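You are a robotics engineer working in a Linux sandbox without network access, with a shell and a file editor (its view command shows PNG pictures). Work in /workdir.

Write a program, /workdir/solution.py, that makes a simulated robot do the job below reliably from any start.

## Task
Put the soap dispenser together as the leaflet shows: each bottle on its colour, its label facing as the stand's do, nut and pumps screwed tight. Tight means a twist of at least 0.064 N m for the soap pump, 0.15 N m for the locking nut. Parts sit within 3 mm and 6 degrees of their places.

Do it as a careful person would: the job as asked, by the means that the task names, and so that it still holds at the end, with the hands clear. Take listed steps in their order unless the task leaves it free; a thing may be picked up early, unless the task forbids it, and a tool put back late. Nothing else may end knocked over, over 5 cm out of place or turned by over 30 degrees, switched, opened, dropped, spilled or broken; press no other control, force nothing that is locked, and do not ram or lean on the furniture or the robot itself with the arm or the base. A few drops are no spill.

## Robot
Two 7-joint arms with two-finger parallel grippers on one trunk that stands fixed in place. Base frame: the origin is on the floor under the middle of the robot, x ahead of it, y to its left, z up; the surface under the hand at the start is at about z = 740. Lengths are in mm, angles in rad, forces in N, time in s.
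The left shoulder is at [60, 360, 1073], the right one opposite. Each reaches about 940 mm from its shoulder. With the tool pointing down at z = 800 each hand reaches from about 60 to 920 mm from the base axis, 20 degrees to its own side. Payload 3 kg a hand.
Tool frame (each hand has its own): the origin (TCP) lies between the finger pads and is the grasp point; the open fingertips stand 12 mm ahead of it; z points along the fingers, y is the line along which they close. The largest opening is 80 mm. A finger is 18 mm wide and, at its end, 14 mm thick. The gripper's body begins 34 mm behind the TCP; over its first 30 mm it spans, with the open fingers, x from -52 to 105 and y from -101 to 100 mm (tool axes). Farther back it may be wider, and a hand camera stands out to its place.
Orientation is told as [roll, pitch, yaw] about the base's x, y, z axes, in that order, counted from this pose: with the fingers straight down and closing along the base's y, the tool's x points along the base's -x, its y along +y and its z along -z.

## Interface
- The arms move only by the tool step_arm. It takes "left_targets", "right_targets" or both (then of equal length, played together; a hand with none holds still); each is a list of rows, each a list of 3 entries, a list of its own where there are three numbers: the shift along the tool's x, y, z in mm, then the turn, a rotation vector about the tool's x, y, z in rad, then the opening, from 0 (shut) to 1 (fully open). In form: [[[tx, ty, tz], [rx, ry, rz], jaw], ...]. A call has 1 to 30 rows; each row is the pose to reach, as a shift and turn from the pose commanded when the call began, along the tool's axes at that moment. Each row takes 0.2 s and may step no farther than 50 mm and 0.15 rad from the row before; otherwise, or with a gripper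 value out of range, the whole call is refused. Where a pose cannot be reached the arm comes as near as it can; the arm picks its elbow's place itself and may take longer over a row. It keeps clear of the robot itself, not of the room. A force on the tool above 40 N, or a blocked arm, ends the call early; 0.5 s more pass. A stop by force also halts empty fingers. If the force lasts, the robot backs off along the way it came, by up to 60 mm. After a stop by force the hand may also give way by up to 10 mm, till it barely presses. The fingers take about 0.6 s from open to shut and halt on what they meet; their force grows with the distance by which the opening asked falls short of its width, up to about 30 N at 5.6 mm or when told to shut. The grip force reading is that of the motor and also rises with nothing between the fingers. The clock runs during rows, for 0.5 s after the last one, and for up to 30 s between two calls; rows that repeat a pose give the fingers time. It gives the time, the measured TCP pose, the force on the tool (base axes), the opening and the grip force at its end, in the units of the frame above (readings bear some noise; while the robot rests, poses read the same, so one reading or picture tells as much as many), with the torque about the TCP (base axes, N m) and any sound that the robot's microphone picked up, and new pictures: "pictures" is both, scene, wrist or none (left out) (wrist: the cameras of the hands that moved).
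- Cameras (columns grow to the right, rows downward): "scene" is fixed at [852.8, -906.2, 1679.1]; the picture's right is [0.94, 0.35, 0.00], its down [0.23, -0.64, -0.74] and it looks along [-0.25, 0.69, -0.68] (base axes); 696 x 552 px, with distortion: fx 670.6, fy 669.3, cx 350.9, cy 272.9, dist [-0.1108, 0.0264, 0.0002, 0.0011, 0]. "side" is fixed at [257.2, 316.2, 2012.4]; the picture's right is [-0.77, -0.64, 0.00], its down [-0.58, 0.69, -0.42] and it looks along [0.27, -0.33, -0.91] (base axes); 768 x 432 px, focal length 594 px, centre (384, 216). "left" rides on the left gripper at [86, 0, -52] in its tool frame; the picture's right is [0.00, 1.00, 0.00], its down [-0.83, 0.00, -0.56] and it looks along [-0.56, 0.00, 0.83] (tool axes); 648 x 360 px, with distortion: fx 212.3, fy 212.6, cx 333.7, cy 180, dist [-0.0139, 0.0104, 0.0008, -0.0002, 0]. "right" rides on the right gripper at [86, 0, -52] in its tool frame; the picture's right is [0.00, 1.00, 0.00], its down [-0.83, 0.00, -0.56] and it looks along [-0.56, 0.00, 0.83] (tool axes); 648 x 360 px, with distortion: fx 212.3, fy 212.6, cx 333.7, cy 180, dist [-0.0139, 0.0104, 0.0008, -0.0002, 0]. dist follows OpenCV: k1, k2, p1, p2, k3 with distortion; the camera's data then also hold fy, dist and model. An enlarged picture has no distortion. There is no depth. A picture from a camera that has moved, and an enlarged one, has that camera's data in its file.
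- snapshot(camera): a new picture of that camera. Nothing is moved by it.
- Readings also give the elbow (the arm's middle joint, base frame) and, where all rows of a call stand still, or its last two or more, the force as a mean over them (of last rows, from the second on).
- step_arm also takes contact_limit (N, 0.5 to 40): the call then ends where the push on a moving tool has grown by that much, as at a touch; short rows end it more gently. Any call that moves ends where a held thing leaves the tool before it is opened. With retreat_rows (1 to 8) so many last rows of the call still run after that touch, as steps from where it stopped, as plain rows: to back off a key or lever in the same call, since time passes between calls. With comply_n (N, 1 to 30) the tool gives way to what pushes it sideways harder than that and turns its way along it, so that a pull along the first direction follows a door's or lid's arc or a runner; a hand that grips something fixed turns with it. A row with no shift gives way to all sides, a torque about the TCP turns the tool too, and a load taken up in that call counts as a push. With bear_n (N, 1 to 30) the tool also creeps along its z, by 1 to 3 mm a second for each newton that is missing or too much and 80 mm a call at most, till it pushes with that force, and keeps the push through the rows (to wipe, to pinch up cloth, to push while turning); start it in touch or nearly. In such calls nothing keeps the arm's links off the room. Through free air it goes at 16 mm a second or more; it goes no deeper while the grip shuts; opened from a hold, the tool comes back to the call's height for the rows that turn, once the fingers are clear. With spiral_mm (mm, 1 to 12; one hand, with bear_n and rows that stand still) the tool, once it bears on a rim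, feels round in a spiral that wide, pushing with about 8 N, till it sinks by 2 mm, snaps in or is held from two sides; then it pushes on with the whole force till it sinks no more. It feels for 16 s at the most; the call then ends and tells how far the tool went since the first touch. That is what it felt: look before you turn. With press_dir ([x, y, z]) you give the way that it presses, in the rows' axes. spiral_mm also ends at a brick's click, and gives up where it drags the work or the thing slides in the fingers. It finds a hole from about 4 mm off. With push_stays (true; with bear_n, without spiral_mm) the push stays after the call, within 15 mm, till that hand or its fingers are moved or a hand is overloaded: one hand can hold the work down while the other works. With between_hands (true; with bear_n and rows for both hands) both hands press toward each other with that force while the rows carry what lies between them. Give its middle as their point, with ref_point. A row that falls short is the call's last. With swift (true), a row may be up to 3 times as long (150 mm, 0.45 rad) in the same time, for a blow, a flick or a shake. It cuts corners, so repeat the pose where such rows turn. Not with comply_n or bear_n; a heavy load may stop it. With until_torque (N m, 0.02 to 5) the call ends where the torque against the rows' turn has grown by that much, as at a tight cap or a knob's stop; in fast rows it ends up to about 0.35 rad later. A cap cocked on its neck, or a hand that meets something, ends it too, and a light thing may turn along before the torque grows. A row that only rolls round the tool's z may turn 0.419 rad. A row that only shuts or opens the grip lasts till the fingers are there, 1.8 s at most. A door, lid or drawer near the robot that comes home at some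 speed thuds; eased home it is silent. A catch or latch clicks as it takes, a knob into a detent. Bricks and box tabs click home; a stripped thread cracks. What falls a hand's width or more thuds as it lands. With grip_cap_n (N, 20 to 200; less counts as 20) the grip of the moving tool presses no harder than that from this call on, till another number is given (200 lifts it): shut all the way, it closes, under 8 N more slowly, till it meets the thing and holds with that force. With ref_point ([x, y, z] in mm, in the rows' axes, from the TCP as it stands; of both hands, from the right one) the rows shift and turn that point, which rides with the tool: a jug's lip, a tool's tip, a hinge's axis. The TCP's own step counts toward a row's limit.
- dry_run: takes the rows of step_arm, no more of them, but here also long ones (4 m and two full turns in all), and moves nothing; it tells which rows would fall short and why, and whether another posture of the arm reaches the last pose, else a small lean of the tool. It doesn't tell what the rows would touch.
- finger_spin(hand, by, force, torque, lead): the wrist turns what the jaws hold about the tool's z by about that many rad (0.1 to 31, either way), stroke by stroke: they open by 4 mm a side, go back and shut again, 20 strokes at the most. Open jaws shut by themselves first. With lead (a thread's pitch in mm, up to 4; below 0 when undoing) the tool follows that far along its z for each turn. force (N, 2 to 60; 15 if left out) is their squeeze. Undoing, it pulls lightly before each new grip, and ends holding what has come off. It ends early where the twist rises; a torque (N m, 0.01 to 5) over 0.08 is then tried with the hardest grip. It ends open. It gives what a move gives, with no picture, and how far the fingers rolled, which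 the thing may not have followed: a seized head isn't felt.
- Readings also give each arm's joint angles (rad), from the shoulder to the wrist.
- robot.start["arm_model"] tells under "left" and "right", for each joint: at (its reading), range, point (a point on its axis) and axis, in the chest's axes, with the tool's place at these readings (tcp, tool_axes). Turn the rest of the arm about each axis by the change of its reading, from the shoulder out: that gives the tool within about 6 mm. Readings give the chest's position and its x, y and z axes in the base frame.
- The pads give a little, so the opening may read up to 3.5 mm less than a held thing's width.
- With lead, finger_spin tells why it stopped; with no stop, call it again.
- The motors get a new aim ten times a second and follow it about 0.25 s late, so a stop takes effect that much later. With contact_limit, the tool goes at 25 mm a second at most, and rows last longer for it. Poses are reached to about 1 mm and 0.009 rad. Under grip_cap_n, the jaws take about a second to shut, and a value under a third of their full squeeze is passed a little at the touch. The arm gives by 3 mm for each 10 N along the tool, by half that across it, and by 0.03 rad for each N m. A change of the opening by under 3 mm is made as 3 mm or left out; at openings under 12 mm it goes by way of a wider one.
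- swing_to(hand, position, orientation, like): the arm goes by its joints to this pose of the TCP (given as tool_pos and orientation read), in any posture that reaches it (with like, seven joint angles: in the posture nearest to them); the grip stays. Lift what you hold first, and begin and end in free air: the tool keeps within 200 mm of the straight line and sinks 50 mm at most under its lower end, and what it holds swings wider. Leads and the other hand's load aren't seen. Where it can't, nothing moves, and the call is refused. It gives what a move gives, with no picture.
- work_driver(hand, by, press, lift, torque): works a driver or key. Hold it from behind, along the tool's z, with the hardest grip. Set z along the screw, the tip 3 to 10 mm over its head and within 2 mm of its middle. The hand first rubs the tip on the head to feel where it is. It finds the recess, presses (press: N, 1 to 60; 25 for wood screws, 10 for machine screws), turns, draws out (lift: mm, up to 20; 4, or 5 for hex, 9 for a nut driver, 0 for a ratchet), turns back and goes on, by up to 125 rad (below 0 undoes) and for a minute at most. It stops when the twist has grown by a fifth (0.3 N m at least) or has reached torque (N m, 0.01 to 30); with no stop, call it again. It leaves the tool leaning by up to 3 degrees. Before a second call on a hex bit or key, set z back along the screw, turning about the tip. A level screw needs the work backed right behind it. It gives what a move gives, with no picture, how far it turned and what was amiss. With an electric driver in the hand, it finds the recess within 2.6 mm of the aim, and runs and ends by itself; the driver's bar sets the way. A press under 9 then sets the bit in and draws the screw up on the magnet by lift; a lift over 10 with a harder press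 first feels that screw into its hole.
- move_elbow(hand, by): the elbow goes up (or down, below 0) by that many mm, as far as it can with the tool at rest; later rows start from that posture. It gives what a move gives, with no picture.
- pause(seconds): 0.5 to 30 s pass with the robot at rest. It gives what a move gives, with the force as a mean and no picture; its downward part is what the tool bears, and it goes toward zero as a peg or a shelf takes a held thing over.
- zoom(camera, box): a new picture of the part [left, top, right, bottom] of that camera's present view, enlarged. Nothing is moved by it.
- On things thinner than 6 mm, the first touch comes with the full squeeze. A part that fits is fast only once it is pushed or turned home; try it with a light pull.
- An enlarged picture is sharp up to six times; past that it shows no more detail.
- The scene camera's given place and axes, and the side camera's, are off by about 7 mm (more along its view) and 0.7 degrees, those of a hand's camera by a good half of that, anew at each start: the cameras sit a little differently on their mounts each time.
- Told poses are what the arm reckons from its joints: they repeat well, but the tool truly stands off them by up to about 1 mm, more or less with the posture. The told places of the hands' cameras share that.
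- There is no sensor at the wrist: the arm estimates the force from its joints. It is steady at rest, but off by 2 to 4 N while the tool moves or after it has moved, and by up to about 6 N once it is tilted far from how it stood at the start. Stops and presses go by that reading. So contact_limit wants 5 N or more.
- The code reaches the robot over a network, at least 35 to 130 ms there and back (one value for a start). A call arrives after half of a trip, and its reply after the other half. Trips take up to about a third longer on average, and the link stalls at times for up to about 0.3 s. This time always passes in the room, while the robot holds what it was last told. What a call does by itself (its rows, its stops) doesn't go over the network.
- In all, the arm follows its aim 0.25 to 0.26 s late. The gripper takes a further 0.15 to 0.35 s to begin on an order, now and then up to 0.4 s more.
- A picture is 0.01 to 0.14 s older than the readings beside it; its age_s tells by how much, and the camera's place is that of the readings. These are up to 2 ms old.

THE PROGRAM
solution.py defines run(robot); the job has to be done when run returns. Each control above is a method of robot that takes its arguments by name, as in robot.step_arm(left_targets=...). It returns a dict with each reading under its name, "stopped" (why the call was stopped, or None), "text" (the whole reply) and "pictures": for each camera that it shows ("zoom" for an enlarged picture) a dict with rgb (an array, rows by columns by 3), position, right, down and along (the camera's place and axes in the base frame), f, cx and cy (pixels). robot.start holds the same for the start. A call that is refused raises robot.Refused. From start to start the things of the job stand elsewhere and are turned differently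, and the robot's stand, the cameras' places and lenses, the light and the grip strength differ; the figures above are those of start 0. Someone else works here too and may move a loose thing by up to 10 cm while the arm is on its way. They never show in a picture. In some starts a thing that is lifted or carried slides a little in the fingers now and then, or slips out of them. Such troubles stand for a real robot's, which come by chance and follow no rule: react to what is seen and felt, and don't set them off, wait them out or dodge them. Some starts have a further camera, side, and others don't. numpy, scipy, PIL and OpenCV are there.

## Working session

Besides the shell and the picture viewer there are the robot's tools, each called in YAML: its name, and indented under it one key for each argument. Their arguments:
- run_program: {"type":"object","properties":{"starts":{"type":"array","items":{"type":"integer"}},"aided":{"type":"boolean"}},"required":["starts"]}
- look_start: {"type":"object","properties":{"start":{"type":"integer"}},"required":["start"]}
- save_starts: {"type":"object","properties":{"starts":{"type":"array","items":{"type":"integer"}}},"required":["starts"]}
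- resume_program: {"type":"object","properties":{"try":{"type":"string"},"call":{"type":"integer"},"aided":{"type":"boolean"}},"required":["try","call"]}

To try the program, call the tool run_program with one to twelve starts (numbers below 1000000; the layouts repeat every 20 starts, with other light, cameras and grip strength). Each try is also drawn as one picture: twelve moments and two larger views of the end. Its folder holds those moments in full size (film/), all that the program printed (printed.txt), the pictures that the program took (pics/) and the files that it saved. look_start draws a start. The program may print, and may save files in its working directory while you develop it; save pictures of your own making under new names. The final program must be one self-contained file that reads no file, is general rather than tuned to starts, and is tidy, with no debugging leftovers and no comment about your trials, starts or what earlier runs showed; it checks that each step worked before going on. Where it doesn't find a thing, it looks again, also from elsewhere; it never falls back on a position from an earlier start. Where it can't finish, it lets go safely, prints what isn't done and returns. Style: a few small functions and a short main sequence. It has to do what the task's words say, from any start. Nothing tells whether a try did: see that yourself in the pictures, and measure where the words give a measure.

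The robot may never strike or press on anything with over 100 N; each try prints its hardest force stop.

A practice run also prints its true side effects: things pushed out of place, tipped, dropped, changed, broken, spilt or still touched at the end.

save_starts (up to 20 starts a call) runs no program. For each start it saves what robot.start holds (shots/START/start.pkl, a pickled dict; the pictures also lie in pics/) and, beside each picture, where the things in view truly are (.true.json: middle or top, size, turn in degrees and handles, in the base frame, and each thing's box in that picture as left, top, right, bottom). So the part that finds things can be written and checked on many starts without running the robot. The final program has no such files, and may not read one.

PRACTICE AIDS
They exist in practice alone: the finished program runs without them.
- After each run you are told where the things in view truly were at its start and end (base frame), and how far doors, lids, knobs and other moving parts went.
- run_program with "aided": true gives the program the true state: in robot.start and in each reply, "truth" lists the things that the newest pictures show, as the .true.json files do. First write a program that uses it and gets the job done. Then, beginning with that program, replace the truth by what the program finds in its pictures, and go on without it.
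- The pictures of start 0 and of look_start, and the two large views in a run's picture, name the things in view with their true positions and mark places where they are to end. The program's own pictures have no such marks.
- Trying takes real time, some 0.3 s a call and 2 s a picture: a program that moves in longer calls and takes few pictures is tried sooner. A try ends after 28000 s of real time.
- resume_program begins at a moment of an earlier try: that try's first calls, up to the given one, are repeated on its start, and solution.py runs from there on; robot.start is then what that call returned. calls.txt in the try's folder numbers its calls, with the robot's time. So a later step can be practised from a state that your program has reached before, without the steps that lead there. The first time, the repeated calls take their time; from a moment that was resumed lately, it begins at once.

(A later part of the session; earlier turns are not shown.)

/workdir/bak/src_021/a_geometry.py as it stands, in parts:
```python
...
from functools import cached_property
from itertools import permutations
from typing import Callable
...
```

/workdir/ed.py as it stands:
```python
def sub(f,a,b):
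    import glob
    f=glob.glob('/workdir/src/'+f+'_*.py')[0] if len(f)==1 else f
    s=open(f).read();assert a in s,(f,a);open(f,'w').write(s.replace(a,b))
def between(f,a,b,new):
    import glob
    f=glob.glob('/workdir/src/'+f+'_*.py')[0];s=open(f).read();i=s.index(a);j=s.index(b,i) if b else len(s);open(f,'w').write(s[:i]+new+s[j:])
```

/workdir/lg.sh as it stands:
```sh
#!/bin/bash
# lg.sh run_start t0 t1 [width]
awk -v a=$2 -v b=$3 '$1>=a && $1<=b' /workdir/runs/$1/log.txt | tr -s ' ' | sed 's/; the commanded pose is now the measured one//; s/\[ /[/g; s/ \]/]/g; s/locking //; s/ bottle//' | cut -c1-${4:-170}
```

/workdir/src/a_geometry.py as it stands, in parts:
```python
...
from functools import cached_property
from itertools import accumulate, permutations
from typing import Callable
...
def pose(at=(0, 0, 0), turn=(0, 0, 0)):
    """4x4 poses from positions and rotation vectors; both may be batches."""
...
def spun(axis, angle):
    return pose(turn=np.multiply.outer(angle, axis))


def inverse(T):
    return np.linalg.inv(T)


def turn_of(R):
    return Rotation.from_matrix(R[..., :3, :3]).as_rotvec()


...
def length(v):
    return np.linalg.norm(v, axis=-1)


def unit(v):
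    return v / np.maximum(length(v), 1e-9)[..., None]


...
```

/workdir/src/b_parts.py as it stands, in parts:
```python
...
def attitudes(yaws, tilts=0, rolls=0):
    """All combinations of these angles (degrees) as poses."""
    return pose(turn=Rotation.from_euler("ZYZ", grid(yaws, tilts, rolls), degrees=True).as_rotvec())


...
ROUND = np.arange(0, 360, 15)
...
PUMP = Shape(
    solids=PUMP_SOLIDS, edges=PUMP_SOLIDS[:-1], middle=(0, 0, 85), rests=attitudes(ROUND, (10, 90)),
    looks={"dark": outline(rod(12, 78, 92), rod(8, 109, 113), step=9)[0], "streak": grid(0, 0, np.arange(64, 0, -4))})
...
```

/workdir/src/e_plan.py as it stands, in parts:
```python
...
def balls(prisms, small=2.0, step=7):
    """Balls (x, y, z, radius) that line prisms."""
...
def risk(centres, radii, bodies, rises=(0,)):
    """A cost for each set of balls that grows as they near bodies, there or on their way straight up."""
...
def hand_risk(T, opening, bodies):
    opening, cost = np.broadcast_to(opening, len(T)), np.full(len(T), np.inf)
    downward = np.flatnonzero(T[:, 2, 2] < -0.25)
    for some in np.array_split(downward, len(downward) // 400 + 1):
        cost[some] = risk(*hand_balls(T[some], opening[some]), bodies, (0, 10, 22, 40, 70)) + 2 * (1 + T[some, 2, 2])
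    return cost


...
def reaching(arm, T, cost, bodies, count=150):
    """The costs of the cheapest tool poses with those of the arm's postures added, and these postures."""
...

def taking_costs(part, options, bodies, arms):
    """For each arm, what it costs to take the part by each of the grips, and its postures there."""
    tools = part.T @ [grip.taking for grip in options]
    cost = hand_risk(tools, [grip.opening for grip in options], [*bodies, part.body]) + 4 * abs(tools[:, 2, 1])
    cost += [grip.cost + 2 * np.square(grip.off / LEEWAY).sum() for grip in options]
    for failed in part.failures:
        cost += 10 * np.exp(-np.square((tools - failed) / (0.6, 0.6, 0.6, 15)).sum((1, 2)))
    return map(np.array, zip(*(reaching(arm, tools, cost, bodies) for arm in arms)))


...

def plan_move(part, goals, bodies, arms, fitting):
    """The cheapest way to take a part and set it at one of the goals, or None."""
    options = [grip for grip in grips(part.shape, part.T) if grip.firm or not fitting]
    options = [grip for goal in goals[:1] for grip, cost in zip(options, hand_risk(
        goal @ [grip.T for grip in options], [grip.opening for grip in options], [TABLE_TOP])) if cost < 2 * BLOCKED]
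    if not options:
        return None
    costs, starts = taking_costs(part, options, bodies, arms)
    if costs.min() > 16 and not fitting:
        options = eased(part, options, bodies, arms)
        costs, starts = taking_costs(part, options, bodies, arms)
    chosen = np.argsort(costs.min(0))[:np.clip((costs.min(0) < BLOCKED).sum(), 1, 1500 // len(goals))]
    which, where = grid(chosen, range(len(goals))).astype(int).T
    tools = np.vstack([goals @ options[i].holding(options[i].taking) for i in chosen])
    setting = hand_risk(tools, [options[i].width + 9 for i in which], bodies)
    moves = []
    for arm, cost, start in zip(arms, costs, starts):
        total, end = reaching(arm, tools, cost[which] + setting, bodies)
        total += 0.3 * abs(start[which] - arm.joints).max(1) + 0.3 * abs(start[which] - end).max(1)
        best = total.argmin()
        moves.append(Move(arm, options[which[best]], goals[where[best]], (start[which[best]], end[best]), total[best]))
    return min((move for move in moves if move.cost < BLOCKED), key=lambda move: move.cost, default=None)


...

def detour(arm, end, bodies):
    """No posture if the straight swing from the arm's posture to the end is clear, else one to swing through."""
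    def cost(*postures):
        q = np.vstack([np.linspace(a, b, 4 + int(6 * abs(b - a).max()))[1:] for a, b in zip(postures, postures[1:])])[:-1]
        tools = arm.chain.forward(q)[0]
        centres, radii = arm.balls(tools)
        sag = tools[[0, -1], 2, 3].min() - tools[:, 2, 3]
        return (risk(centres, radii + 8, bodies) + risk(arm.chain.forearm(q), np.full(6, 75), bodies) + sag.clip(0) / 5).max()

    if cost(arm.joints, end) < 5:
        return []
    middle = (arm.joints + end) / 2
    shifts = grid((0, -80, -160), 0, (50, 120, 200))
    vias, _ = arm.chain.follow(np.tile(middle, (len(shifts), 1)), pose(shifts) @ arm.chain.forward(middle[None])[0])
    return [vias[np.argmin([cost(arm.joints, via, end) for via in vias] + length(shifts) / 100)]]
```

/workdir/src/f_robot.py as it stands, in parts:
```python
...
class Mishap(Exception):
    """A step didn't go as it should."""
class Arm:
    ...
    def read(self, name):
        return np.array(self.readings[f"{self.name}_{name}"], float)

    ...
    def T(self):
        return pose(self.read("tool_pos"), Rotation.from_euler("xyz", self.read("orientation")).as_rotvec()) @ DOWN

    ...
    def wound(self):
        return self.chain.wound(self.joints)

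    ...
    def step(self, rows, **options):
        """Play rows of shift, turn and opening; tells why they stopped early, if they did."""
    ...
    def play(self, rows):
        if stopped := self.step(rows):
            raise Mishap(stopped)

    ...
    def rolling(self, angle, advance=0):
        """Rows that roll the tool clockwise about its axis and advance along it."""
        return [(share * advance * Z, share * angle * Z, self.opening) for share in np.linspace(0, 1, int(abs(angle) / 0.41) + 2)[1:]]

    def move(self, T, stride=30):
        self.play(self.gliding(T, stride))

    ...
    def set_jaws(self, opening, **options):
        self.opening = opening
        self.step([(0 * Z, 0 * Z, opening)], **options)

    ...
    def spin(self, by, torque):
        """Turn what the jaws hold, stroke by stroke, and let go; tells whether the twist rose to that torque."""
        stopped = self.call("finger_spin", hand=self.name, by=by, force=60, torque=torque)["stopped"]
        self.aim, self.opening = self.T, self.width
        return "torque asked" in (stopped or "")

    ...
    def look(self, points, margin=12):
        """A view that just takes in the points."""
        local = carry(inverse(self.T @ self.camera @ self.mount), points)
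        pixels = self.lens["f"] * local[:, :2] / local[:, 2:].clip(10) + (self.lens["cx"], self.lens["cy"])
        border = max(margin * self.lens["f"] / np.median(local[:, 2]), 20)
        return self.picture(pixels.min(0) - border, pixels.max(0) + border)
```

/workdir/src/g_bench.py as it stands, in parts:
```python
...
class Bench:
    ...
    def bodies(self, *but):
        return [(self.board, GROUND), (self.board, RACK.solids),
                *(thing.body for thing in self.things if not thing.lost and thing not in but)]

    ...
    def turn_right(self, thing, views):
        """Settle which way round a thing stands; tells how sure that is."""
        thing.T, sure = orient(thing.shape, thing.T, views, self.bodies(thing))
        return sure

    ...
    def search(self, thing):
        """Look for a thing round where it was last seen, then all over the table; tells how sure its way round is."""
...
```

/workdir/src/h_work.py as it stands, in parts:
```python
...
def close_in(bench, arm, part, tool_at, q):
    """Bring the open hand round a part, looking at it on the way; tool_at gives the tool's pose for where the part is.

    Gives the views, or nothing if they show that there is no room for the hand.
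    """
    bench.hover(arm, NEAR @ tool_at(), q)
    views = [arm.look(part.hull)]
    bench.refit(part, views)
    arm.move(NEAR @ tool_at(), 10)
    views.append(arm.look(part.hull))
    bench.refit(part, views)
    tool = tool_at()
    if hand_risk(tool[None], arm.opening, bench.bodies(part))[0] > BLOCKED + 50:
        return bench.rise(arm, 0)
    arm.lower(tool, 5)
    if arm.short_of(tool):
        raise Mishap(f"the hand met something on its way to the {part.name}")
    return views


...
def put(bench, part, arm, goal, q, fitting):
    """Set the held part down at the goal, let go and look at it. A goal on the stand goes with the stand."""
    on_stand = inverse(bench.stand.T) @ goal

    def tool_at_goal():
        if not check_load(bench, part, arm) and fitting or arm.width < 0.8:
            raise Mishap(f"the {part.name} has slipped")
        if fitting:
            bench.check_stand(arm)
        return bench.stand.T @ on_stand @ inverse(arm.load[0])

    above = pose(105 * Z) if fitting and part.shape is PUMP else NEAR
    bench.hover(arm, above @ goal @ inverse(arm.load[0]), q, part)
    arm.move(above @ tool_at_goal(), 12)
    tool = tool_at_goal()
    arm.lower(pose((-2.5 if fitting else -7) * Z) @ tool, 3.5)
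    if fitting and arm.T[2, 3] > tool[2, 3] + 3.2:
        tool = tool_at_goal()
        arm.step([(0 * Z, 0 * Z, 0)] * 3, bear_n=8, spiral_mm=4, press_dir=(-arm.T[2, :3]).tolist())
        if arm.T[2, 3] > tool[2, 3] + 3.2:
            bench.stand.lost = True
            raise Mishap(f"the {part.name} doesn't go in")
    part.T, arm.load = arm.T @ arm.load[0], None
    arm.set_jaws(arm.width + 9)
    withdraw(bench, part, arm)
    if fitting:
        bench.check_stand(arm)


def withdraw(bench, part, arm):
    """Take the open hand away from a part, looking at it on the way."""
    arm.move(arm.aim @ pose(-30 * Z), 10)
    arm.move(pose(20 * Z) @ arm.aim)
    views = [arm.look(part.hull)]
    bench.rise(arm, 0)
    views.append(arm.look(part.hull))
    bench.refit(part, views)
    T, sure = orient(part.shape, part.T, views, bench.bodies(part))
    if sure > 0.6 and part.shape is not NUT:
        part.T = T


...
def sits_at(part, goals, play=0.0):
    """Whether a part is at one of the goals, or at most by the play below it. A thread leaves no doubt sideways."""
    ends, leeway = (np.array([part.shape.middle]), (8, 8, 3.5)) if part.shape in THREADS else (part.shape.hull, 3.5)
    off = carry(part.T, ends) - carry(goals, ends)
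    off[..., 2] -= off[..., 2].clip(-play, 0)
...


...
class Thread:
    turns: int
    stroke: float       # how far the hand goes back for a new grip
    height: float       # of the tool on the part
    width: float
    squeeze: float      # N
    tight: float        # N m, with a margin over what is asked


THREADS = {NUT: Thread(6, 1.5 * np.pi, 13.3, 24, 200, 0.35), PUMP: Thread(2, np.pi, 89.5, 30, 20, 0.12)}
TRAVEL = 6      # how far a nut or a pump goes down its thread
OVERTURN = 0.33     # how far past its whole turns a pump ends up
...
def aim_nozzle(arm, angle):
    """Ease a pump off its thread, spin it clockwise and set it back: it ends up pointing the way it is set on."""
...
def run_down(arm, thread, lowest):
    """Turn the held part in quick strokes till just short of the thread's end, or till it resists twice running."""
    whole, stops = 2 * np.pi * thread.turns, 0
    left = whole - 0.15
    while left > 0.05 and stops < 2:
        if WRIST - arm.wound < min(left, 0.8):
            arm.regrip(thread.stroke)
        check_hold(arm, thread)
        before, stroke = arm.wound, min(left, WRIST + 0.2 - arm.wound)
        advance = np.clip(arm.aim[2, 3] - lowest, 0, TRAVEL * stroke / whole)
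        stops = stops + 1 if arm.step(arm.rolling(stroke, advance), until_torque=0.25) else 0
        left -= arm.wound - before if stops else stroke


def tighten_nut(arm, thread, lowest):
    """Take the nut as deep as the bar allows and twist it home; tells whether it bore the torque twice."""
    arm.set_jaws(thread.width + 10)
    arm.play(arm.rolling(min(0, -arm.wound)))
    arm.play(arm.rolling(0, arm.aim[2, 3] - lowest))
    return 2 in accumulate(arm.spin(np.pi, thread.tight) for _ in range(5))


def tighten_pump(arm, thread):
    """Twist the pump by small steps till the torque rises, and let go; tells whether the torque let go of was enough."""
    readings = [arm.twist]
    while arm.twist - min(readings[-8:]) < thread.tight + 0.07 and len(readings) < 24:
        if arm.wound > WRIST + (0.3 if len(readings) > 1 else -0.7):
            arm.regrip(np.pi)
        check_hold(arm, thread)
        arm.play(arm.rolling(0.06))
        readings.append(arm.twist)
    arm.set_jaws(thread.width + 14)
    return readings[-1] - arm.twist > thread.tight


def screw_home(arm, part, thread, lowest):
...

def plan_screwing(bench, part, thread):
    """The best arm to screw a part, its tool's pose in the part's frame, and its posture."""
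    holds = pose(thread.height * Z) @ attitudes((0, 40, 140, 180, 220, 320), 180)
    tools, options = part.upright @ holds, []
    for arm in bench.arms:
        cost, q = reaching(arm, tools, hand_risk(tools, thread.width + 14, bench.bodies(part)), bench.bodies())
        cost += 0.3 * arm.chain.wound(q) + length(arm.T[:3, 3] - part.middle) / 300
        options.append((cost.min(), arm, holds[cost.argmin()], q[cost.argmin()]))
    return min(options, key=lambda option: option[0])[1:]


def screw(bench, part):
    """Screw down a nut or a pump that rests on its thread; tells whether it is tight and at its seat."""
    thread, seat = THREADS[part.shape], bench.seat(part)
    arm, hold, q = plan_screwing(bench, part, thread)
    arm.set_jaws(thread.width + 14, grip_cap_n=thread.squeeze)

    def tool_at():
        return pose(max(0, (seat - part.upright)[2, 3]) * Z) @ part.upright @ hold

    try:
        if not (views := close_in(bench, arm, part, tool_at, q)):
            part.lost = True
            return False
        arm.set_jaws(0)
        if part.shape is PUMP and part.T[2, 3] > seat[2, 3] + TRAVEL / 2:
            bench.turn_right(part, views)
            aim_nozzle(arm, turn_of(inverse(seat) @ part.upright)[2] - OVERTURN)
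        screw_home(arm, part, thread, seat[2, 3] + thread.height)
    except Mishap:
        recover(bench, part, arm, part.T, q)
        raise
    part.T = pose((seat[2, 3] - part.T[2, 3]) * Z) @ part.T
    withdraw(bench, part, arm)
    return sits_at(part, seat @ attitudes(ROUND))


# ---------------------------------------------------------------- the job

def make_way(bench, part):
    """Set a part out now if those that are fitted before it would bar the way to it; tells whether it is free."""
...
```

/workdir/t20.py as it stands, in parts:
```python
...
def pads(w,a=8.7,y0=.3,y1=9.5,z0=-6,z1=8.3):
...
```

```bash
cd /workdir && sed -i 's/s\/locking \/\/;/s\/locking \/\/; s\/stops so far[^N]*N\/\/; s\/the force on the tool changed by as much as was asked\/TOUCH\/;/' lg.sh && ./lg.sh 028_start22 738 770 220 | awk '!/ \. / || /contact_limit|spiral|stopped/'; echo; ./lg.sh 028_start31 195 230 200
```

```text
738 refit withdraw pump v [152, 153] share 0.44 [516.3 33.4 758.4] tilt90 yaw-1 d[1.5 2.9 -1.7] r[0.5 -0.7 2.1] TRUE [516.0, 60.0, 749.0] y-1 t80
738 orient [516.3 33.4 758.4] tilt90 yaw-58 sure 1.00
738 INSTALL pump False
738 plan pump fit 24 cpu 0.3 right w30 tilt45>45 off[0. 0. 0. 0. 0. 0.] cost 7.1 to [754.2 108.1 883.] tilt0 yaw-120
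744 refit close_in pump v [154] share 0.61 [516.4 34.6 760.2] tilt86 yaw92 d[0.1 1.2 1.7] r[-4.5 -0.3 -0.6] TRUE [516.0, 60.0, 749.0] y-1 t80
747 refit close_in pump v [154, 155] share 0.69 [516.3 33.7 757.8] tilt81 yaw82 d[-0.1 -0.9 -2.4] r[-5.2 1.5 -0.] TRUE [516.0, 60.0, 749.0] y-1 t80
751 . 425 r step_ 10 contact_limit [516.1 31.4 761.3] e [-0.2 0.4 -0.1] F [0. 1.2 0.9] Tz 0.09 w 38.7 g0 j7 1.0 
760 inhand pump v 156 share 0.66 0.67 [-1.4 -0.2 0.8 0.2 -2.1 -0.1] UPDATED [755. 108.4 1020.7] tilt0 yaw-120 TRUE [756.0, 112.0, 993.0] y151 t1
760 refit check_stand stand v [157] share 0.69 [755.2 107.1 761.6] tilt0 yaw0 d[0.9 -1. -0.] r[-0. 0. 0.5] TRUE [755.0, 109.0, 813.0] y-90 t0
761 inhand pump v 158 share 0.67 0.68 [-0.9 0.3 0.5 0.2 -1.7 -0.1] kept [755.3 107. 988.6] tilt0 yaw-120 TRUE [756.0, 110.0, 961.0] y152 t0
761 refit check_stand stand v [159] share 0.71 [755.1 107.5 761.6] tilt0 yaw0 d[-0. 0.4 -0.] r[-0. 0. -0.1] TRUE [755.0, 109.0, 813.0] y-90 t0
769 . 436 r step_ 30 contact_limit [753.1 104.5 886.2] e [0.2 0.6 3.2] F [-3.2 1.6 6.3] Tz 0.03 w 29.4 g28 j7 -1.1 

195 . 145 l swing 0 [542.5 171.7 967.6] e [0.1 0.3 -0.2] F [-0.5 -0.5 0.9] Tz 0.02 w 50.0 g0 j7 0.4
195 orient [655.3 171.4 811.9] tilt0 yaw-1 sure 0.69
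195 INSTALL yellow True
195 plan blue fit 1 cpu 0.3 left w42 tilt36>55 off[0. 0. 0. 0. 0. 0.] cost 12.7 to [654.8 109.2 811.] tilt0 yaw0
196 . 147 l step_ 1 [542.7 171.5 968.4] e [0.3 0.1 0.6] F [-0.3 0.6 0.6] Tz -0.07 w 50.0 g0 j7 0.4
200 . 148 l swing 0 [751.9 529.2 957.7] e [-0.1 0.7 -0.3] F [1.1 0.9 1.9] Tz -0.1 w 50.0 g0 j7 -2.1
200 refit close_in blue v [75] share 0.55 [748. 487.1 765.9] tilt90 yaw-4 d[-1. 0.8 3.8] r[0.4 3.2 0.2] TRUE [750.0, 497.0, 761.0] y139 t90
204 . 150 l step_ 15 [751.3 529.7 814.2] e [0.3 0.4 0.3] F [-0.1 -0.6 3.4] Tz 0.03 w 50.0 g0 j7 -2.1
204 refit close_in blue v [75, 76] share 0.45 [748. 485. 763.1] tilt91 yaw-5 d[0. -2.1 -2.8] r[-0.2 1.1 -1.1] TRUE [750.0, 497.0, 761.0] y139 t90
205 . 152 l step_ 1 [751.9 527.7 814.4] e [0. 0.5 0.5] F [-0.6 0.8 3.4] Tz -0.01 w 50.0 g0 j7 -2.1
208 . 153 l step_ 10 contact_limit [751.7 527.3 765.6] e [-0.2 0.1 -0.2] F [-0.2 -0.7 2.6] Tz 0.15 w 50.0 g0 j7 -2.1
210 . 154 l step_ 1 [751.9 527.3 766.3] e [0. 0.1 0.5] F [-0.2 -0.4 2.1] Tz 0.09 w 42.0 g44 j7 -2.1
211 . 155 l step_ 3 [751.8 527.7 810.7] e [-0.1 0.5 -0.1] F [0.6 1. -1.5] Tz -0.09 w 42.0 g44 j7 -2.1
213 . 156 l step_ 6 [751.7 526.7 960.9] e [-0.2 -0.5 -0.1] F [0.1 -0.1 -0.6] Tz -0.04 w 42.0 g43 j7 -2.0
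215 . 157 l swing 0 [718.4 296.2 996.2] e [-0.2 -0. 0.] F [0.8 1.1 1.6] Tz -0.01 w 42.0 g43 j7 -1.5
217 . 158 l swing 0 [654.8 106.2 1027.9] e [-0. 0. 0.5] F [-0.8 2. -0.5] Tz -0.24 w 42.0 g44 j7 -0.9
217 inhand blue v 77 share 0.7 0.7 [0.3 -0.3 -0.9 -0.6 1.1 -0.] kept [654.9 109.2 985.5] tilt0 yaw0 TRUE [655.0, 109.0, 997.0] y-91 t1
217 refit check_stand stand v [78] share 0.74 [655. 109. 761.6] tilt0 yaw0 d[0.1 -0.2 0.] r[-0. 0. 0.] TRUE [655.0, 110.0, 813.0] y-90 t0
220 . 161 l step_ 11 [654.6 106.2 898.7] e [-0.4 0.2 0.3] F [-1.8 1.7 1.] Tz 0.05 w 42.0 g43 j7 -0.8
220 inhand blue v 79 share 0.7 0.71 [0.5 0.2 -0.6 -0.7 1.2 -0.] kept [654.7 109.1 856.3] tilt0 yaw0 TRUE [655.0, 110.0, 868.0] y-91 t1
220 refit check_stand stand v [80] share 0.74 [655.4 109.1 761.6] tilt0 yaw0 d[0.4 0.1 -0.] r[0. 0. -0.] TRUE [655.0, 110.0, 813.0] y-90 t0
222 . 164 l step_ 1 [654.6 106.4 898.6] e [-0.8 0.3 0.2] F [-1.5 1.5 1.4] Tz 0.12 w 42.0 g43 j7 -0.8
225 . 165 l step_ 14 contact_limit [654.8 106.1 852.3] e [-0.6 0. 1.4] F [-1.1 1.1 6.1] Tz -0.04 w 42.0 g43 j7 -0.8
227 . 166 l step_ 1 [654.8 106. 851.4] e [-0.6 -0.1 0.5] F [-0.5 1.2 2.5] Tz -0.01 w 51.1 g0 j7 -0.8
228 . 167 l step_ 4 [656. 87.8 865.9] e [0.6 6.3 -2.3] F [-2.8 14.6 -3.3] Tz -0.45 w 51.1 g0 j7 -0.8
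229 . 168 l step_ 1 [655.7 81.5 887.5] e [0.3 -0. -0.7] F [-0.1 3. 1.1] Tz -0.14 w 51.1 g0 j7 -0.8
230 . 170 l step_ 3 [655.1 81.3 950.8] e [-0.3 -0.2 0.3] F [-1.1 0.1 -0.4] Tz -0.28 w 51.1 g0 j7 -0.8
230 refit withdraw blue v [81, 82] share 0.61 [655.3 104.9 810.5] tilt0 yaw-1 d[0.5 -4.1 0.7] r[0.2 -0.1 -1.3] TRUE [656.0, 106.0, 821.0] y-91 t0
230 orient [655.3 104.9 810.5] tilt0 yaw-1 sure 0.00
230 refit check_stand stand v [83] share 0.76 [655. 105. 761.6] tilt0 yaw0 d[-0.4 -4.1 0.] r[-0. -0. -0.] TRUE [655.0, 106.0, 813.0] y-90 t0
```

```bash
cd /workdir && grep -n -m1 "stops so far" runs/028_start22/log.txt | cut -c1-60; ./lg.sh 028_start22 356 470 220 | awk '!/ \. / || /contact_limit|spiral|stopped|spin|finge/' | head -40
```

```text
298:499  . 320 r finge 0 [754.6 -12.8 877.5] e [0. 0. 0.] F 
356 refit withdraw bar v [119, 120] share 0.77 [768.7 109.9 864.9] tilt0 yaw-0 d[0.3 -0.5 0.3] r[0.1 -0.3 0.2] TRUE [756.0, 110.0, 857.0] y-90 t0
356 orient [768.7 109.9 864.9] tilt0 yaw-0 sure 1.00
356 refit check_stand stand v [121] share 0.74 [755.5 110. 761.6] tilt0 yaw0 d[0.3 -0.1 -0.] r[-0. -0. 0.2] TRUE [755.0, 110.0, 813.0] y-90 t0
356 INSTALL bar True
356 plan nut fit 24 cpu 0.7 right w24 tilt0>0 off[0. 0. 0. 0. 0. 0.] cost 6.2 to [755.6 -8. 878.1] tilt0 yaw-75
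365 refit close_in nut v [122] share 0.65 [516.3 -290.3 747.9] tilt0 yaw-25 d[0.6 0. 0.] r[0. -0. 1.1] TRUE [516.0, -290.0, 748.0] y-157 t0
369 refit close_in nut v [122, 123] share 0.67 [516.2 -290.4 747.8] tilt0 yaw-27 d[-0.1 -0.1 -0.1] r[0. -0. -1.6] TRUE [516.0, -290.0, 748.0] y-157 t0
373 . 281 r step_ 10 contact_limit [516.8 -290.7 755.9] e [0.6 -0.3 0.6] F [0.4 -1.9 1.4] Tz 0.07 w 32.7 g0 j7 -2.6
380 inhand nut v 124 share 0.64 0.65 [-0.9 -0.1 -0.7 0.1 -0.8 -0.] kept [755.9 -7.8 942.7] tilt0 yaw-75 TRUE [756.0, -7.0, 945.0] y154 t0
380 refit check_stand stand v [125] share 0.69 [755.1 110.3 761.6] tilt0 yaw0 d[-0.4 0.3 0.] r[0. 0. 0.1] TRUE [755.0, 110.0, 813.0] y-90 t0
381 inhand nut v 126 share 0.64 0.64 [-0.5 -0.3 -1. 0.1 -0.4 -0.] kept [755.9 -7.7 922.7] tilt0 yaw-75 TRUE [756.0, -7.0, 925.0] y154 t0
381 refit check_stand stand v [127] share 0.65 [755.3 110.2 761.6] tilt0 yaw-0 d[0.2 -0.1 0.] r[0. 0. -0.1] TRUE [755.0, 110.0, 813.0] y-90 t0
386 . 292 r step_ 14 contact_limit [756. -8.7 888.] e [0.4 -0.3 4.3] F [-2. -1. 2.] Tz 0.08 w 24.3 g28 j7 -1.5 stopped in row 14 (right hand): TOUCH; the commanded pose now lies on the row's line, as far along as the too
390 refit withdraw nut v [128, 129] share 0.65 [755.9 -9.5 879.8] tilt0 yaw-76 d[0.2 -1.4 -0.1] r[0. -0.1 -1.] TRUE [755.0, -8.0, 879.0] y154 t0
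390 orient [755.9 -9.5 879.8] tilt0 yaw-76 sure 0.84
390 refit check_stand stand v [130] share 0.69 [755.6 110.6 761.6] tilt0 yaw-0 d[0.3 0.4 -0.] r[-0. 0. -0.2] TRUE [755.0, 110.0, 813.0] y-90 t0
393 refit close_in nut v [131] share 0.66 [756.3 -8.6 879.7] tilt0 yaw-76 d[0.4 0.9 -0.1] r[-0. -0. -0.] TRUE [755.0, -8.0, 879.0] y154 t0
394 refit close_in nut v [131, 132] share 0.66 [756.3 -8.6 879.5] tilt0 yaw-76 d[-0. 0. -0.2] r[0. -0. -0.2] TRUE [755.0, -8.0, 879.0] y154 t0
398 . 306 r step_ 10 contact_limit [756.4 -8.6 885.] e [0.1 0. -0.3] F [-0.3 -1. 1.7] Tz -0.05 w 38.4 g0 j7 -2.0
404 . 308 r step_ 10 until_torque [755.1 -7.1 884.5] e [-1.2 1.5 -0.2] F [-2.5 -2. 2.5] Tz 0.06 w 24.0 g28 j7 1.6 stopped in row 10 (right hand): the torque grew by the amount asked
418 . 312 r step_ 12 until_torque [755.6 -8.4 883.] e [0.5 -1.3 -0.] F [-0.4 -2.7 1.7] Tz -0.18 w 24.0 g28 j7 -1.1 stopped in row 6 (right hand): the torque grew by the amount asked
421 . 313 r step_ 8 until_torque [755.4 -8. 882.7] e [-0.2 0.4 0.2] F [-0.4 -0.6 1.1] Tz 0.11 w 23.7 g28 j7 1.0 stopped in row 7 (right hand): the torque grew by the amount asked
443 . 317 r finge 0 [755.3 -8.4 877.3] e [0. 0. 0.] F [0. -0.7 1.5] Tz -0.02 w 38.4 g0 j7 -0.6 fingers rolled: 3.142 strokes: 3
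462 . 318 r finge 0 [755.4 -7.9 876.8] e [0. 0. 0.] F [1.6 -0.1 0.9] Tz 0.14 w 38.4 g0 j7 -0.6 fingers rolled: 3.142 strokes: 3
```

```bash
cd /workdir && ./lg.sh 028_start27 238 322 200 | awk '!/ \. / || /contact_limit|spiral|stopped/'; echo; ./lg.sh 028_start29 160 227 200 | awk '!/ \. / || /contact_limit|spiral|stopped/'
```

```text
238 refit withdraw bar v [101, 102] share 0.77 [692.3 109.6 865.3] tilt0 yaw180 d[-0.5 0.5 0.] r[0.1 0.1 -0.1] TRUE [705.0, 110.0, 857.0] y-90 t0
238 orient [692.3 109.6 865.3] tilt0 yaw180 sure 1.00
238 refit check_stand stand v [103] share 0.72 [705.4 108.8 761.6] tilt0 yaw-0 d[0.2 -0.7 -0.] r[-0. 0. -0.2] TRUE [705.0, 110.0, 813.0] y-90 t0
238 INSTALL bar True
238 plan nut fit 24 cpu 0.4 left w24 tilt4>8 off[0. 0. 0. 0. 0. 0.] cost 18.2 to [705.2 -9.2 878.1] tilt0 yaw-15
244 refit close_in nut v [104] share 0.63 [790.4 13.1 759.] tilt0 yaw-41 d[-0.5 0.4 0.] r[-2.8 -2.6 -0.5] TRUE [790.0, 13.0, 759.0] y-172 t0
248 refit close_in nut v [104, 105] share 0.65 [790.2 12.9 759.] tilt0 yaw-43 d[-0.2 -0.2 0.1] r[-0. 0. -1.3] TRUE [790.0, 13.0, 759.0] y-172 t0
249 INSTALL nut False
249 plan nut fit 24 cpu 0.3 None
249 plan nut stage 48 cpu 2.6 left w24 tilt5>0 off[-1.8 -5.6 -1.3 1.7 4.2 4.7] cost 16.3 to [445.6 -210.2 747.5] tilt0 yaw-43
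254 refit close_in nut v [106] share 0.64 [790.4 12.8 759.1] tilt0 yaw-42 d[0.2 -0.1 0.] r[0. -0. 0.2] TRUE [790.0, 13.0, 759.0] y-172 t0
258 refit close_in nut v [106, 107] share 0.66 [790.3 12.8 759.2] tilt0 yaw-43 d[-0.1 -0. 0.2] r[0. -0. -0.4] TRUE [790.0, 13.0, 759.0] y-172 t0
261 . 212 l step_ 9 contact_limit [791.5 18.1 792.5] e [0.3 -0.5 20.] F [1.4 0. 0.3] Tz 0.17 w 49.5 g0 j7 -3.2 stopped in row 7 (left hand): TOUCH; the commanded pose now lies on the row's line, as fa
261 MISHAP the hand met something on its way to the nut
265 SEARCH nut
275 spot nut True 0.52 [790.2 13.1 759.4] tilt7 yaw-59 cpu 1.8
275 orient [790.2 13.1 759.4] tilt7 yaw-59 sure 0.89
275 plan nut fit 24 cpu 0.3 None
275 plan nut stage 48 cpu 2.2 left w24 tilt6>8 off[3.8 2.5 -0.5 -8. 2.2 3.8] cost 20.5 to [445.6 -210.2 747.5] tilt0 yaw-59
282 refit close_in nut v [112] share 0.64 [790.7 13. 759.5] tilt0 yaw-58 d[0.5 -0.2 0.] r[-2. -6.3 0.3] TRUE [790.0, 13.0, 759.0] y-172 t0
286 refit close_in nut v [112, 113] share 0.65 [790.6 13. 759.5] tilt0 yaw-58 d[-0.1 0. 0.] r[-0. -0. 0.1] TRUE [790.0, 13.0, 759.0] y-172 t0
288 INSTALL nut False
288 plan nut fit 24 cpu 0.4 None
288 plan nut stage 48 cpu 2.5 left w24 tilt5>0 off[3.2 -1.5 -1.3 -3.9 3.2 3.8] cost 16.6 to [445.6 -210.2 747.5] tilt0 yaw-58
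293 refit close_in nut v [114] share 0.64 [790.4 13.1 759.5] tilt0 yaw-59 d[-0.2 0.1 0.] r[0. 0. -0.9] TRUE [790.0, 13.0, 759.0] y-172 t0
297 refit close_in nut v [114, 115] share 0.66 [790.5 13.1 759.3] tilt0 yaw-61 d[0.1 0. -0.2] r[0. -0. -1.8] TRUE [790.0, 13.0, 759.0] y-172 t0
300 . 235 l step_ 10 contact_limit [792.5 15.8 772.7] e [-0.3 -0. 0.1] F [-0.3 -0.2 -0.1] Tz 0.03 w 41.4 g0 j7 -2.3
307 inhand nut v 116 share 0.65 0.66 [-1.3 0.1 1.5 0. -1.2 -0.] kept [445.4 -210.2 943.] tilt0 yaw-58 TRUE [445.0, -210.0, 943.0] y-168 t3
310 inhand nut v 117 share 0.66 0.67 [-1.3 -0. 1.2 0. -1.1 -0.] kept [445.5 -210.1 792.3] tilt0 yaw-58 TRUE [445.0, -210.0, 792.0] y-168 t3
315 . 244 l step_ 15 contact_limit [448.6 -209.7 762.4] e [0.4 -0.8 8.5] F [-1.7 -0.5 0.6] Tz -0.03 w 23.4 g29 j7 -1.6 stopped in row 15 (left hand): TOUCH; the commanded pose now lies on the row's li
320 refit withdraw nut v [118, 119] share 0.65 [445.7 -209.8 749.] tilt0 yaw-58 d[-0.3 1.3 -0.] r[0.2 0. -0.2] TRUE [445.0, -210.0, 748.0] y-168 t0
320 orient [445.7 -209.8 749.] tilt0 yaw-58 sure 0.65
320 INSTALL nut False
320 plan nut fit 24 cpu 0.7 left w24 tilt0>0 off[0. 0. 0. 0. 0. 0.] cost 4.4 to [705.2 -9.2 878.1] tilt0 yaw-30

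163 inhand yellow v 71 share 0.65 0.66 [-0.3 -0. -0.2 0. 0.3 -0.3] kept [654.7 121.3 985.5] tilt0 yaw-0 TRUE [656.0, 121.0, 995.0] y-90 t1
163 refit check_stand stand v [72] share 0.66 [654.4 60.2 761.6] tilt0 yaw0 d[-0.3 0.8 0.] r[0. 0. 0.1] TRUE [655.0, 60.0, 813.0] y-90 t0
166 inhand yellow v 73 share 0.66 0.51 [-0.3 -0.1 1.6 -0.1 2.4 -0.2] kept [654.4 122.1 855.7] tilt0 yaw0 TRUE [656.0, 122.0, 866.0] y-90 t1
166 refit check_stand stand v [74] share 0.68 [654.3 60.1 761.6] tilt0 yaw0 d[-0.1 -0.1 0.] r[-0. 0. -0.1] TRUE [655.0, 60.0, 813.0] y-90 t0
170 . 125 r step_ 14 contact_limit [650.1 122.6 858.] e [-0.1 0.5 20.5] F [-0.9 -1.9 1.3] Tz 0.08 w 42.0 g21 j7 -0.5 stopped in row 10 (right hand): TOUCH; the commanded pose now lies on the row's lin
170 inhand yellow v 75 share 0.68 0.68 [-0.8 -0.2 0. 0. -0.2 -0.3] kept [654.1 122.6 829.] tilt0 yaw0 TRUE [655.0, 123.0, 839.0] y-90 t1
170 refit check_stand stand v [76] share 0.67 [654.4 60.3 761.6] tilt0 yaw0 d[0. 0.2 0.] r[0. -0. 0.] TRUE [655.0, 60.0, 813.0] y-90 t0
189 . 128 r step_ 3 spiral_mm [650. 119.6 839.6] e [-0.1 -3. -18.4] F [-0.6 9.3 9.7] Tz -0.16 w 42.0 g22 j7 -0.4 the right tool went since the first touch: [0.1, -3.1, -0.8]
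194 MISHAP the yellow isn't where it was
194 refit withdraw yellow v [77, 78] share 0.4 [654.1 120.2 810.6] tilt1 yaw0 d[0. 0. 0.] r[0. 0. -0.] TRUE [655.0, 122.0, 821.0] y-89 t0
197 SEARCH yellow
217 spot yellow True 0.52 [654.3 122.1 811.5] tilt0 yaw-89 cpu 2.5
217 orient [654.3 122.1 811.5] tilt0 yaw1 sure 1.46
226 orient [654.3 122.1 811.5] tilt0 yaw1 sure 0.69
226 INSTALL yellow True
226 plan blue fit 1 cpu 0.3 left w42 tilt0>0 off[0. 0. 0. 0. 0. 0.] cost 3.8 to [654.4 60.3 811.] tilt0 yaw0
```

```bash
cd /workdir && ./lg.sh 028_start22 398 608 260 | sed 's/the torque grew by the amount asked/TQ/'
```

```text
398 . 306 r step_ 10 contact_limit [756.4 -8.6 885.] e [0.1 0. -0.3] F [-0.3 -1. 1.7] Tz -0.05 w 38.4 g0 j7 -2.0
399 . 307 r step_ 1 [756.5 -9. 885.3] e [0.2 -0.4 0.] F [-1.9 -2. 2.6] Tz -0.13 w 24.0 g28 j7 -2.0
404 . 308 r step_ 10 until_torque [755.1 -7.1 884.5] e [-1.2 1.5 -0.2] F [-2.5 -2. 2.5] Tz 0.06 w 24.0 g28 j7 1.6 stopped in row 10 (right hand): TQ
408 . 309 r step_ 14 [755.9 -8. 883.9] e [0.8 -0.9 -0.6] F [0.2 -3.5 0.9] Tz 0.02 w 24.0 g28 j7 -2.9
411 . 310 r step_ 12 until_torque [755.3 -7.7 883.2] e [0.2 -0.6 -0.6] F [-3.9 -5. 0.5] Tz 0.03 w 24.0 g28 j7 1.6
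416 . 311 r step_ 14 [755.6 -8.1 883.5] e [0.5 -1. -0.3] F [1.4 -4. 0.] Tz -0.13 w 24.0 g28 j7 -2.9
418 . 312 r step_ 12 until_torque [755.6 -8.4 883.] e [0.5 -1.3 -0.] F [-0.4 -2.7 1.7] Tz -0.18 w 24.0 g28 j7 -1.1 stopped in row 6 (right hand): TQ
421 . 313 r step_ 8 until_torque [755.4 -8. 882.7] e [-0.2 0.4 0.2] F [-0.4 -0.6 1.1] Tz 0.11 w 23.7 g28 j7 1.0 stopped in row 7 (right hand): TQ
422 . 314 r step_ 1 [755.4 -8. 882.8] e [0. 0. 0.1] F [-0.4 -0.1 1.1] Tz 0.08 w 33.9 g0 j7 1.0
424 . 315 r step_ 5 [755.4 -7.9 883.3] e [0. 0.1 0.6] F [-1.7 -1.1 0.8] Tz -0.06 w 33.9 g0 j7 -0.7
425 . 316 r step_ 1 [755.2 -8. 877.9] e [-0.2 -0. 0.] F [-0.3 -0.7 1.1] Tz 0.01 w 33.9 g0 j7 -0.7
443 . 317 r finge 0 [755.3 -8.4 877.3] e [0. 0. 0.] F [0. -0.7 1.5] Tz -0.02 w 38.4 g0 j7 -0.6 fingers rolled: 3.142 strokes: 3
462 . 318 r finge 0 [755.4 -7.9 876.8] e [0. 0. 0.] F [1.6 -0.1 0.9] Tz 0.14 w 38.4 g0 j7 -0.6 fingers rolled: 3.142 strokes: 3
481 . 319 r finge 0 [755.5 -8. 877.] e [0. 0. 0.] F [0.2 -1.2 0.5] Tz -0.04 w 38.4 g0 j7 -0.6 fingers rolled: 3.142 strokes: 3
499 . 320 r finge 0 [754.6 -12.8 877.5] e [0. 0. 0.] F [-0.5 0. 0.2] Tz 0.01 w 27.0 g3 j7 -1.1  stopped: the force on the tool passed its limit at 40 N (the readings are from after the stop) fingers rolled: 2.618 strokes: 2
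518 . 321 r finge 0 [754.6 -9.3 877.2] e [0. 0. 0.] F [0. -0.6 2.] Tz 0.0 w 37.5 g0 j7 -1.1  fingers rolled: 3.142 strokes: 3
518 TIGHTEN False
519 . 322 r step_ 1 [754.6 -9.3 877.2] e [0. 0. 0.] F [-0.3 -0.8 1.6] Tz 0.0 w 23.7 g28 j7 -1.1 
520 . 323 r step_ 1 [754.6 -9.3 877.2] e [0. 0. 0.] F [-0.7 -0.8 1.7] Tz 0.01 w 33.6 g0 j7 -1.1 
520 . 324 r step_ 1 [754.6 -9.3 877.1] e [0. 0. -0.1] F [-0.6 -0.9 1.6] Tz 0.01 w 33.6 g0 j7 -1.1 
521 . 325 r step_ 1 [754.7 -9.1 878.2] e [0.1 0.2 0.3] F [-1.4 -1.2 1.5] Tz -0.02 w 33.6 g0 j7 -1.1 
540 . 326 r finge 0 [754.6 -9.2 877.8] e [0. 0. 0.] F [-1. 0. 1.8] Tz -0.1 w 37.5 g0 j7 -1.0  fingers rolled: 3.142 strokes: 3
558 . 327 r finge 0 [754.3 -9.6 877.3] e [0. 0. 0.] F [-0.4 -1. 0.9] Tz -0.09 w 37.5 g0 j7 -1.0  fingers rolled: 3.142 strokes: 3
577 . 328 r finge 0 [753.8 -9.4 877.6] e [0. 0. 0.] F [-0.6 -2.1 1.9] Tz -0.16 w 37.2 g0 j7 -1.0  fingers rolled: 3.142 strokes: 3
592 . 329 r finge 0 [754.4 -7.6 877.8] e [0. 0. 0.] F [0.1 -1.1 1.9] Tz -0.04 w 37.2 g0 j7 -0.8  fingers rolled: 0.838 strokes: 2 stopped: the twist at the wrist rose to the torque asked for
605 . 330 r finge 0 [754.9 -7.8 877.9] e [0. 0. 0.] F [-0.2 -1.9 1.3] Tz 0.12 w 36.0 g0 j7 -0.7  fingers rolled: 0.017 strokes: 2 stopped: the twist at the wrist rose to the torque asked for
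605 TIGHTEN True
606 . 331 r step_ 4 [755. -7.9 908.1] e [0.2 0.1 0.2] F [-0.3 -1.2 0.4] Tz -0.17 w 36.0 g0 j7 -0.7 
607 . 332 r step_ 1 [754.5 -8.1 927.6] e [-0.3 -0.1 -0.3] F [-0.9 -0.9 0.5] Tz -0.19 w 36.0 g0 j7 -0.7 
608 . 334 r step_ 1 [754.7 -8.5 946.7] e [-0.1 -0.5 -0.4] F [0.4 -1. 0.7] Tz -0.14 w 36.0 g0 j7 -0.7 
608 refit withdraw nut v [133, 134] share 0.61 [754.2 -10.3 872.2] tilt0 yaw-76 d[-2.1 -1.7 0.1] r[-0. 0. -0.1] TRUE [754.0, -9.0, 873.0] y139 t0
608 orient [754.2 -10.3 872.2] tilt0 yaw-76 sure 0.84
608 screwed nut True TRUE [754.0, -9.0, 873.0] y139 t0
608 INSTALL nut True
608 plan pump fit 24 cpu 0.2 left w30 tilt45>45 off[0. 0. 0. 0. 0. 0.] cost 7.2 to [755.8 172.6 883.] tilt0 yaw165
```

```bash
cd /workdir && cat > nz2.py <<'E'
import sys,glob,re
for d in sorted(sum([glob.glob(f'runs/{r}_start*/log.txt') for r in sys.argv[1:]],[])):
    L=[re.sub(r'\s+',' ',l).replace('[ ','[').replace(' ]',']') for l in open(d)];o=[]
    for i,l in enumerate(L):
        if ' orient ' in l and 'step_ 2 ' in L[i+1] and 'step_ 1 ' in L[i-1]:
            est=float(re.search(r'yaw(\S+)',l)[1]);tr=[m for m in L[:i] if 'refit close_in pump' in m][-1];t=float(re.search(r'TRUE .* y(\S+)',tr)[1])+90
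            end=[m for m in L[i:] if 'refit withdraw pump' in m][0];e=float(re.search(r'TRUE .* y(\S+)',end)[1])+90
            z=[float(re.search(r'\[\S+ \S+ (\S+)\]',m)[1]) for m in L[i-1:i]+L[i+1:i+4] if ' . ' in m]
            w=lambda a:(a+180)%360-180
            o.append(f'[true{w(t):.0f} err{w(est-t):.0f} lift{max(z)-z[0]:.0f} end{w(e):.0f}]')
    print(d[5:16],*o)
E
python3 nz2.py 027 028
```

```text
027_start32 [true-130 err0 lift9 end4] [true-121 err1 lift1 end-117] [true6 err-1 lift7 end-3]
027_start33 [true114 err0 lift7 end-3] [true-121 err1 lift7 end-4] [true-20 err-2 lift6 end-3]
027_start34 [true158 err3 lift7 end-5] [true2 err-1 lift7 end6] [true-121 err1 lift8 end-4]
027_start35 [true98 err0 lift7 end9] [true-102 err2 lift7 end-7] [true-29 err-2 lift7 end-3]
027_start36 [true169 err0 lift7 end-4] [true133 err-1 lift7 end-3] [true-28 err-1 lift1 end-44]
027_start37 [true106 err-2 lift7 end-2] [true-55 err-1 lift1 end-70] [true-39 err-2 lift7 end-3]
027_start38 [true-28 err1 lift8 end6] [true4 err-1 lift7 end-3] [true-112 err-2 lift7 end-2]
027_start39 [true-72 err-1 lift7 end-4] [true-104 err0 lift7 end-5] [true-23 err0 lift7 end-6]
027_start42 [true169 err1 lift7 end5] [true-125 err-1 lift7 end-3] [true-117 err0 lift6 end-3]
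027_start47 [true94 err0 lift8 end-3] [true-115 err1 lift7 end-6] [true-34 err0 lift7 end0]
028_start22 [true170 err1 lift8 end1] [true-118 err0 lift8 end2]
028_start26 [true-148 err0 lift8 end-1] [true5 err1 lift7 end-6] [true-29 err0 lift7 end-3]
028_start27 [true37 err0 lift8 end6] [true-112 err-1 lift7 end-2] [true-36 err-2 lift7 end0]
028_start29 [true120 err2 lift8 end-3] [true-117 err1 lift7 end0] [true123 err-96 lift7 end94]
028_start30 [true-132 err1 lift7 end7] [true24 err1 lift7 end3] [true-14 err-1 lift7 end2]
028_start31 [true-114 err-2 lift7 end0] [true-108 err0 lift7 end0] [true-84 err1 lift7 end-3]
028_start50 [true-134 err0 lift7 end-1] [true-2 err1 lift8 end6] [true-6 err-1 lift7 end4]
028_start51 [true-118 err2 lift8 end26] [true129 err0 lift7 end-1] [true-8 err1 lift8 end4]
028_start52 [true-62 err0 lift7 end-1] [true-58 err-1 lift7 end1] [true155 err2 lift7 end-1]
028_start53 [true127 err-2 lift7 end-1] [true-122 err2 lift7 end-3] [true-9 err0 lift7 end-4]
028_start54 [true167 err0 lift7 end-1] [true2 err1 lift7 end-1] [true-26 err0 lift7 end4]
028_start55 [true103 err-1 lift7 end-3] [true18 err1 lift8 end2] [true-33 err-1 lift8 end-2]
```

```bash
cd /workdir
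python3 - <<'E'
from ed import *
sub('e','''def plan_move(part''','''def parting(part, width, fitting):
    """How wide the hand opens to leave a part. A standing pump's nozzle has to pass between the pads."""
    return 48 if fitting and part.shape is PUMP else width + 9


def plan_move(part''')
sub('e','[options[i].width + 9 for i in which]','[parting(part, options[i].width, fitting) for i in which]')
sub('e','''def detour(arm''','''def way_out(arm, bodies):
    """The pose to which the open hand best backs away from a part: along its fingers, straight up or in between."""
    shifts = 30 * unit(np.linspace(-arm.aim[:3, 2], Z, 4))
    cost = np.max([risk(*arm.balls(pose(share * shifts) @ arm.aim), bodies) for share in (0.25, 0.5, 0.75)], 0)
    cost += risk(*arm.balls(pose(shifts) @ arm.aim), bodies, (0, 10, 22, 40)) + np.linspace(0, 2, 4)
    return pose(shifts[cost.argmin()]) @ arm.aim


def detour(arm''')
sub('h','''    arm.set_jaws(arm.width + 9)
    withdraw''','''    arm.set_jaws(parting(part, arm.width, fitting))
    withdraw''')
between('h','def withdraw','    views = [arm.look(part.hull)]\n    bench.rise','''def back_off(bench, arm):
    """Take the open hand a little away from a part. If it catches on it, it goes back and opens wider."""
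    there = arm.aim
    for _ in range(3):
        arm.move(way_out(arm, bench.bodies()), 10)
        if arm.read("contact_force")[2] > -11:
            return arm.move(pose(20 * Z) @ arm.aim)
        arm.move(there, 5)
        arm.set_jaws(arm.opening + 6)
    raise Mishap("the hand is caught")


def withdraw(bench, part, arm):
    """Leave a part, looking at it on the way."""
    back_off(bench, arm)
''')
sub('h','''    width: float
    squeeze''','''    width: float
    passing: float      # the opening at which the pads pass all of the part
    squeeze''')
sub('h','Thread(6, 1.5 * np.pi, 13.3, 24, 200, 0.35), PUMP: Thread(2, np.pi, 89.5, 30, 20, 0.12)','Thread(6, 1.5 * np.pi, 13.3, 24, 38, 200, 0.35), PUMP: Thread(2, np.pi, 89.5, 30, 52, 20, 0.12)')
sub('h','''or till it resists twice running."""''','''or till it hardly turns twice running."""''')
sub('h','''        stops = stops + 1 if arm.step(arm.rolling(stroke, advance), until_torque=0.25) else 0
        left -= arm.wound - before if stops else stroke
''','''        stopped = arm.step(arm.rolling(stroke, advance), until_torque=0.25)
        turned = arm.wound - before if stopped else stroke
        left, stops = left - turned, stops + 1 if stopped and turned < 0.6 else 0
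''')
between('h','def tighten_nut','def tighten_pump','''def tighten_nut(arm, thread, lowest):
    """Take the nut as deep as the bar allows and twist it home; tells whether it bore the torque twice."""
    arm.set_jaws(thread.width + 10)
    arm.play(arm.rolling(min(0, -arm.wound)))
    centre, borne = (*arm.aim[:2, 3], lowest), 0
    for _ in range(5):
        arm.move(pose(centre - arm.aim[:3, 3]) @ arm.aim)
        if (borne := borne + arm.spin(np.pi, thread.tight)) == 2:
            return True
    return False


''')
between('h','def plan_screwing','def screw(','''def plan_screwing(bench, part, thread):
    """The best arm to screw a part, its tool's pose in the part's frame, and its posture."""
    holds = pose(thread.height * Z) @ attitudes(ROUND[::2], 180)
    tools, options = part.upright @ holds, []
    for arm in bench.arms:
        cost, q = reaching(arm, tools, hand_risk(tools, thread.passing, bench.bodies()) + shunning(part, tools), bench.bodies())
        cost += 0.3 * arm.chain.wound(q) + length(arm.T[:3, 3] - part.middle) / 300
        options.append((cost.min(), arm, holds[cost.argmin()], q[cost.argmin()]))
    return min(options, key=lambda option: option[0])[1:]


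def open_up(bench, arm, opening):
    """Roll the hand round the part it has let go of to where it has most room, and open it that wide."""
    rolls = -np.sign(arm.wound) * np.radians(ROUND[:12])
    cost = hand_risk(arm.aim @ spun(Z, rolls), opening, bench.bodies()) + abs(rolls) / 4
    arm.play(arm.rolling(rolls[cost.argmin()]))
    arm.set_jaws(opening)


''')
between('h','def screw(','# ---------------------------------------------------------------- the job','''def screw(bench, part):
    """Screw down a nut or a pump that rests on its thread; tells whether it is tight and at its seat."""
    thread, seat = THREADS[part.shape], bench.seat(part)
    arm, hold, q = plan_screwing(bench, part, thread)
    arm.set_jaws(thread.passing, grip_cap_n=thread.squeeze)

    def tool_at():
        return pose(max(0, (seat - part.upright)[2, 3]) * Z) @ part.upright @ hold

    try:
        views = close_in(bench, arm, part, tool_at, q)
        arm.set_jaws(0)
        if part.shape is PUMP and part.T[2, 3] > seat[2, 3] + TRAVEL / 2:
            bench.turn_right(part, views)
            if aim_nozzle(arm, turn_of(inverse(seat) @ part.upright)[2] - OVERTURN):
                part.T = seat
        screw_home(arm, part, thread, seat[2, 3] + thread.height)
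        part.T = pose((seat[2, 3] - part.T[2, 3]) * Z) @ part.T
        open_up(bench, arm, thread.passing)
    except Mishap:
        part.failures.append(tool_at())
        arm.set_jaws(thread.passing - 4)
        withdraw(bench, part, arm)
        raise
    withdraw(bench, part, arm)
    return sits_at(part, seat @ attitudes(ROUND))


''')
sub('e','''    for failed in part.failures:
        cost += 10 * np.exp(-np.square((tools - failed) / (0.6, 0.6, 0.6, 15)).sum((1, 2)))
    return map(np.array, zip(*(reaching(arm, tools, cost, bodies) for arm in arms)))
''','''    return map(np.array, zip(*(reaching(arm, tools, cost + shunning(part, tools), bodies) for arm in arms)))
''')
sub('e','''def taking_costs(''','''def shunning(part, tools):
    """A cost for tool poses that are like those of grips that failed."""
    return sum(10 * np.exp(-np.square((tools - failed) / (0.6, 0.6, 0.6, 15)).sum((1, 2))) for failed in part.failures)


def taking_costs(''')
sub('a','from itertools import accumulate, permutations','from itertools import permutations')
E
grep -n "def aim_nozzle" -A12 src/h_work.py
```

```text
188:def aim_nozzle(arm, angle):
189-    """Ease a pump off its thread, spin it clockwise and set it back: it ends up pointing the way it is set on."""
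190-    rest, goal = arm.aim[2, 3], wrapped(arm.wound + angle)
191-    arm.play(arm.rolling(-0.1, -3) + arm.rolling(-0.4, -3))
192-    if arm.T[2, 3] < rest + 1.5:
193-        arm.play(arm.rolling(-0.3))
194-    if arm.T[2, 3] > rest + 1.5:
195-        arm.play(arm.rolling(0, -4))
196-        arm.play(arm.rolling(goal - arm.wound))
197-    arm.play(arm.rolling(0, arm.aim[2, 3] - rest))
198-
199-
200-def check_hold(arm, thread):
```

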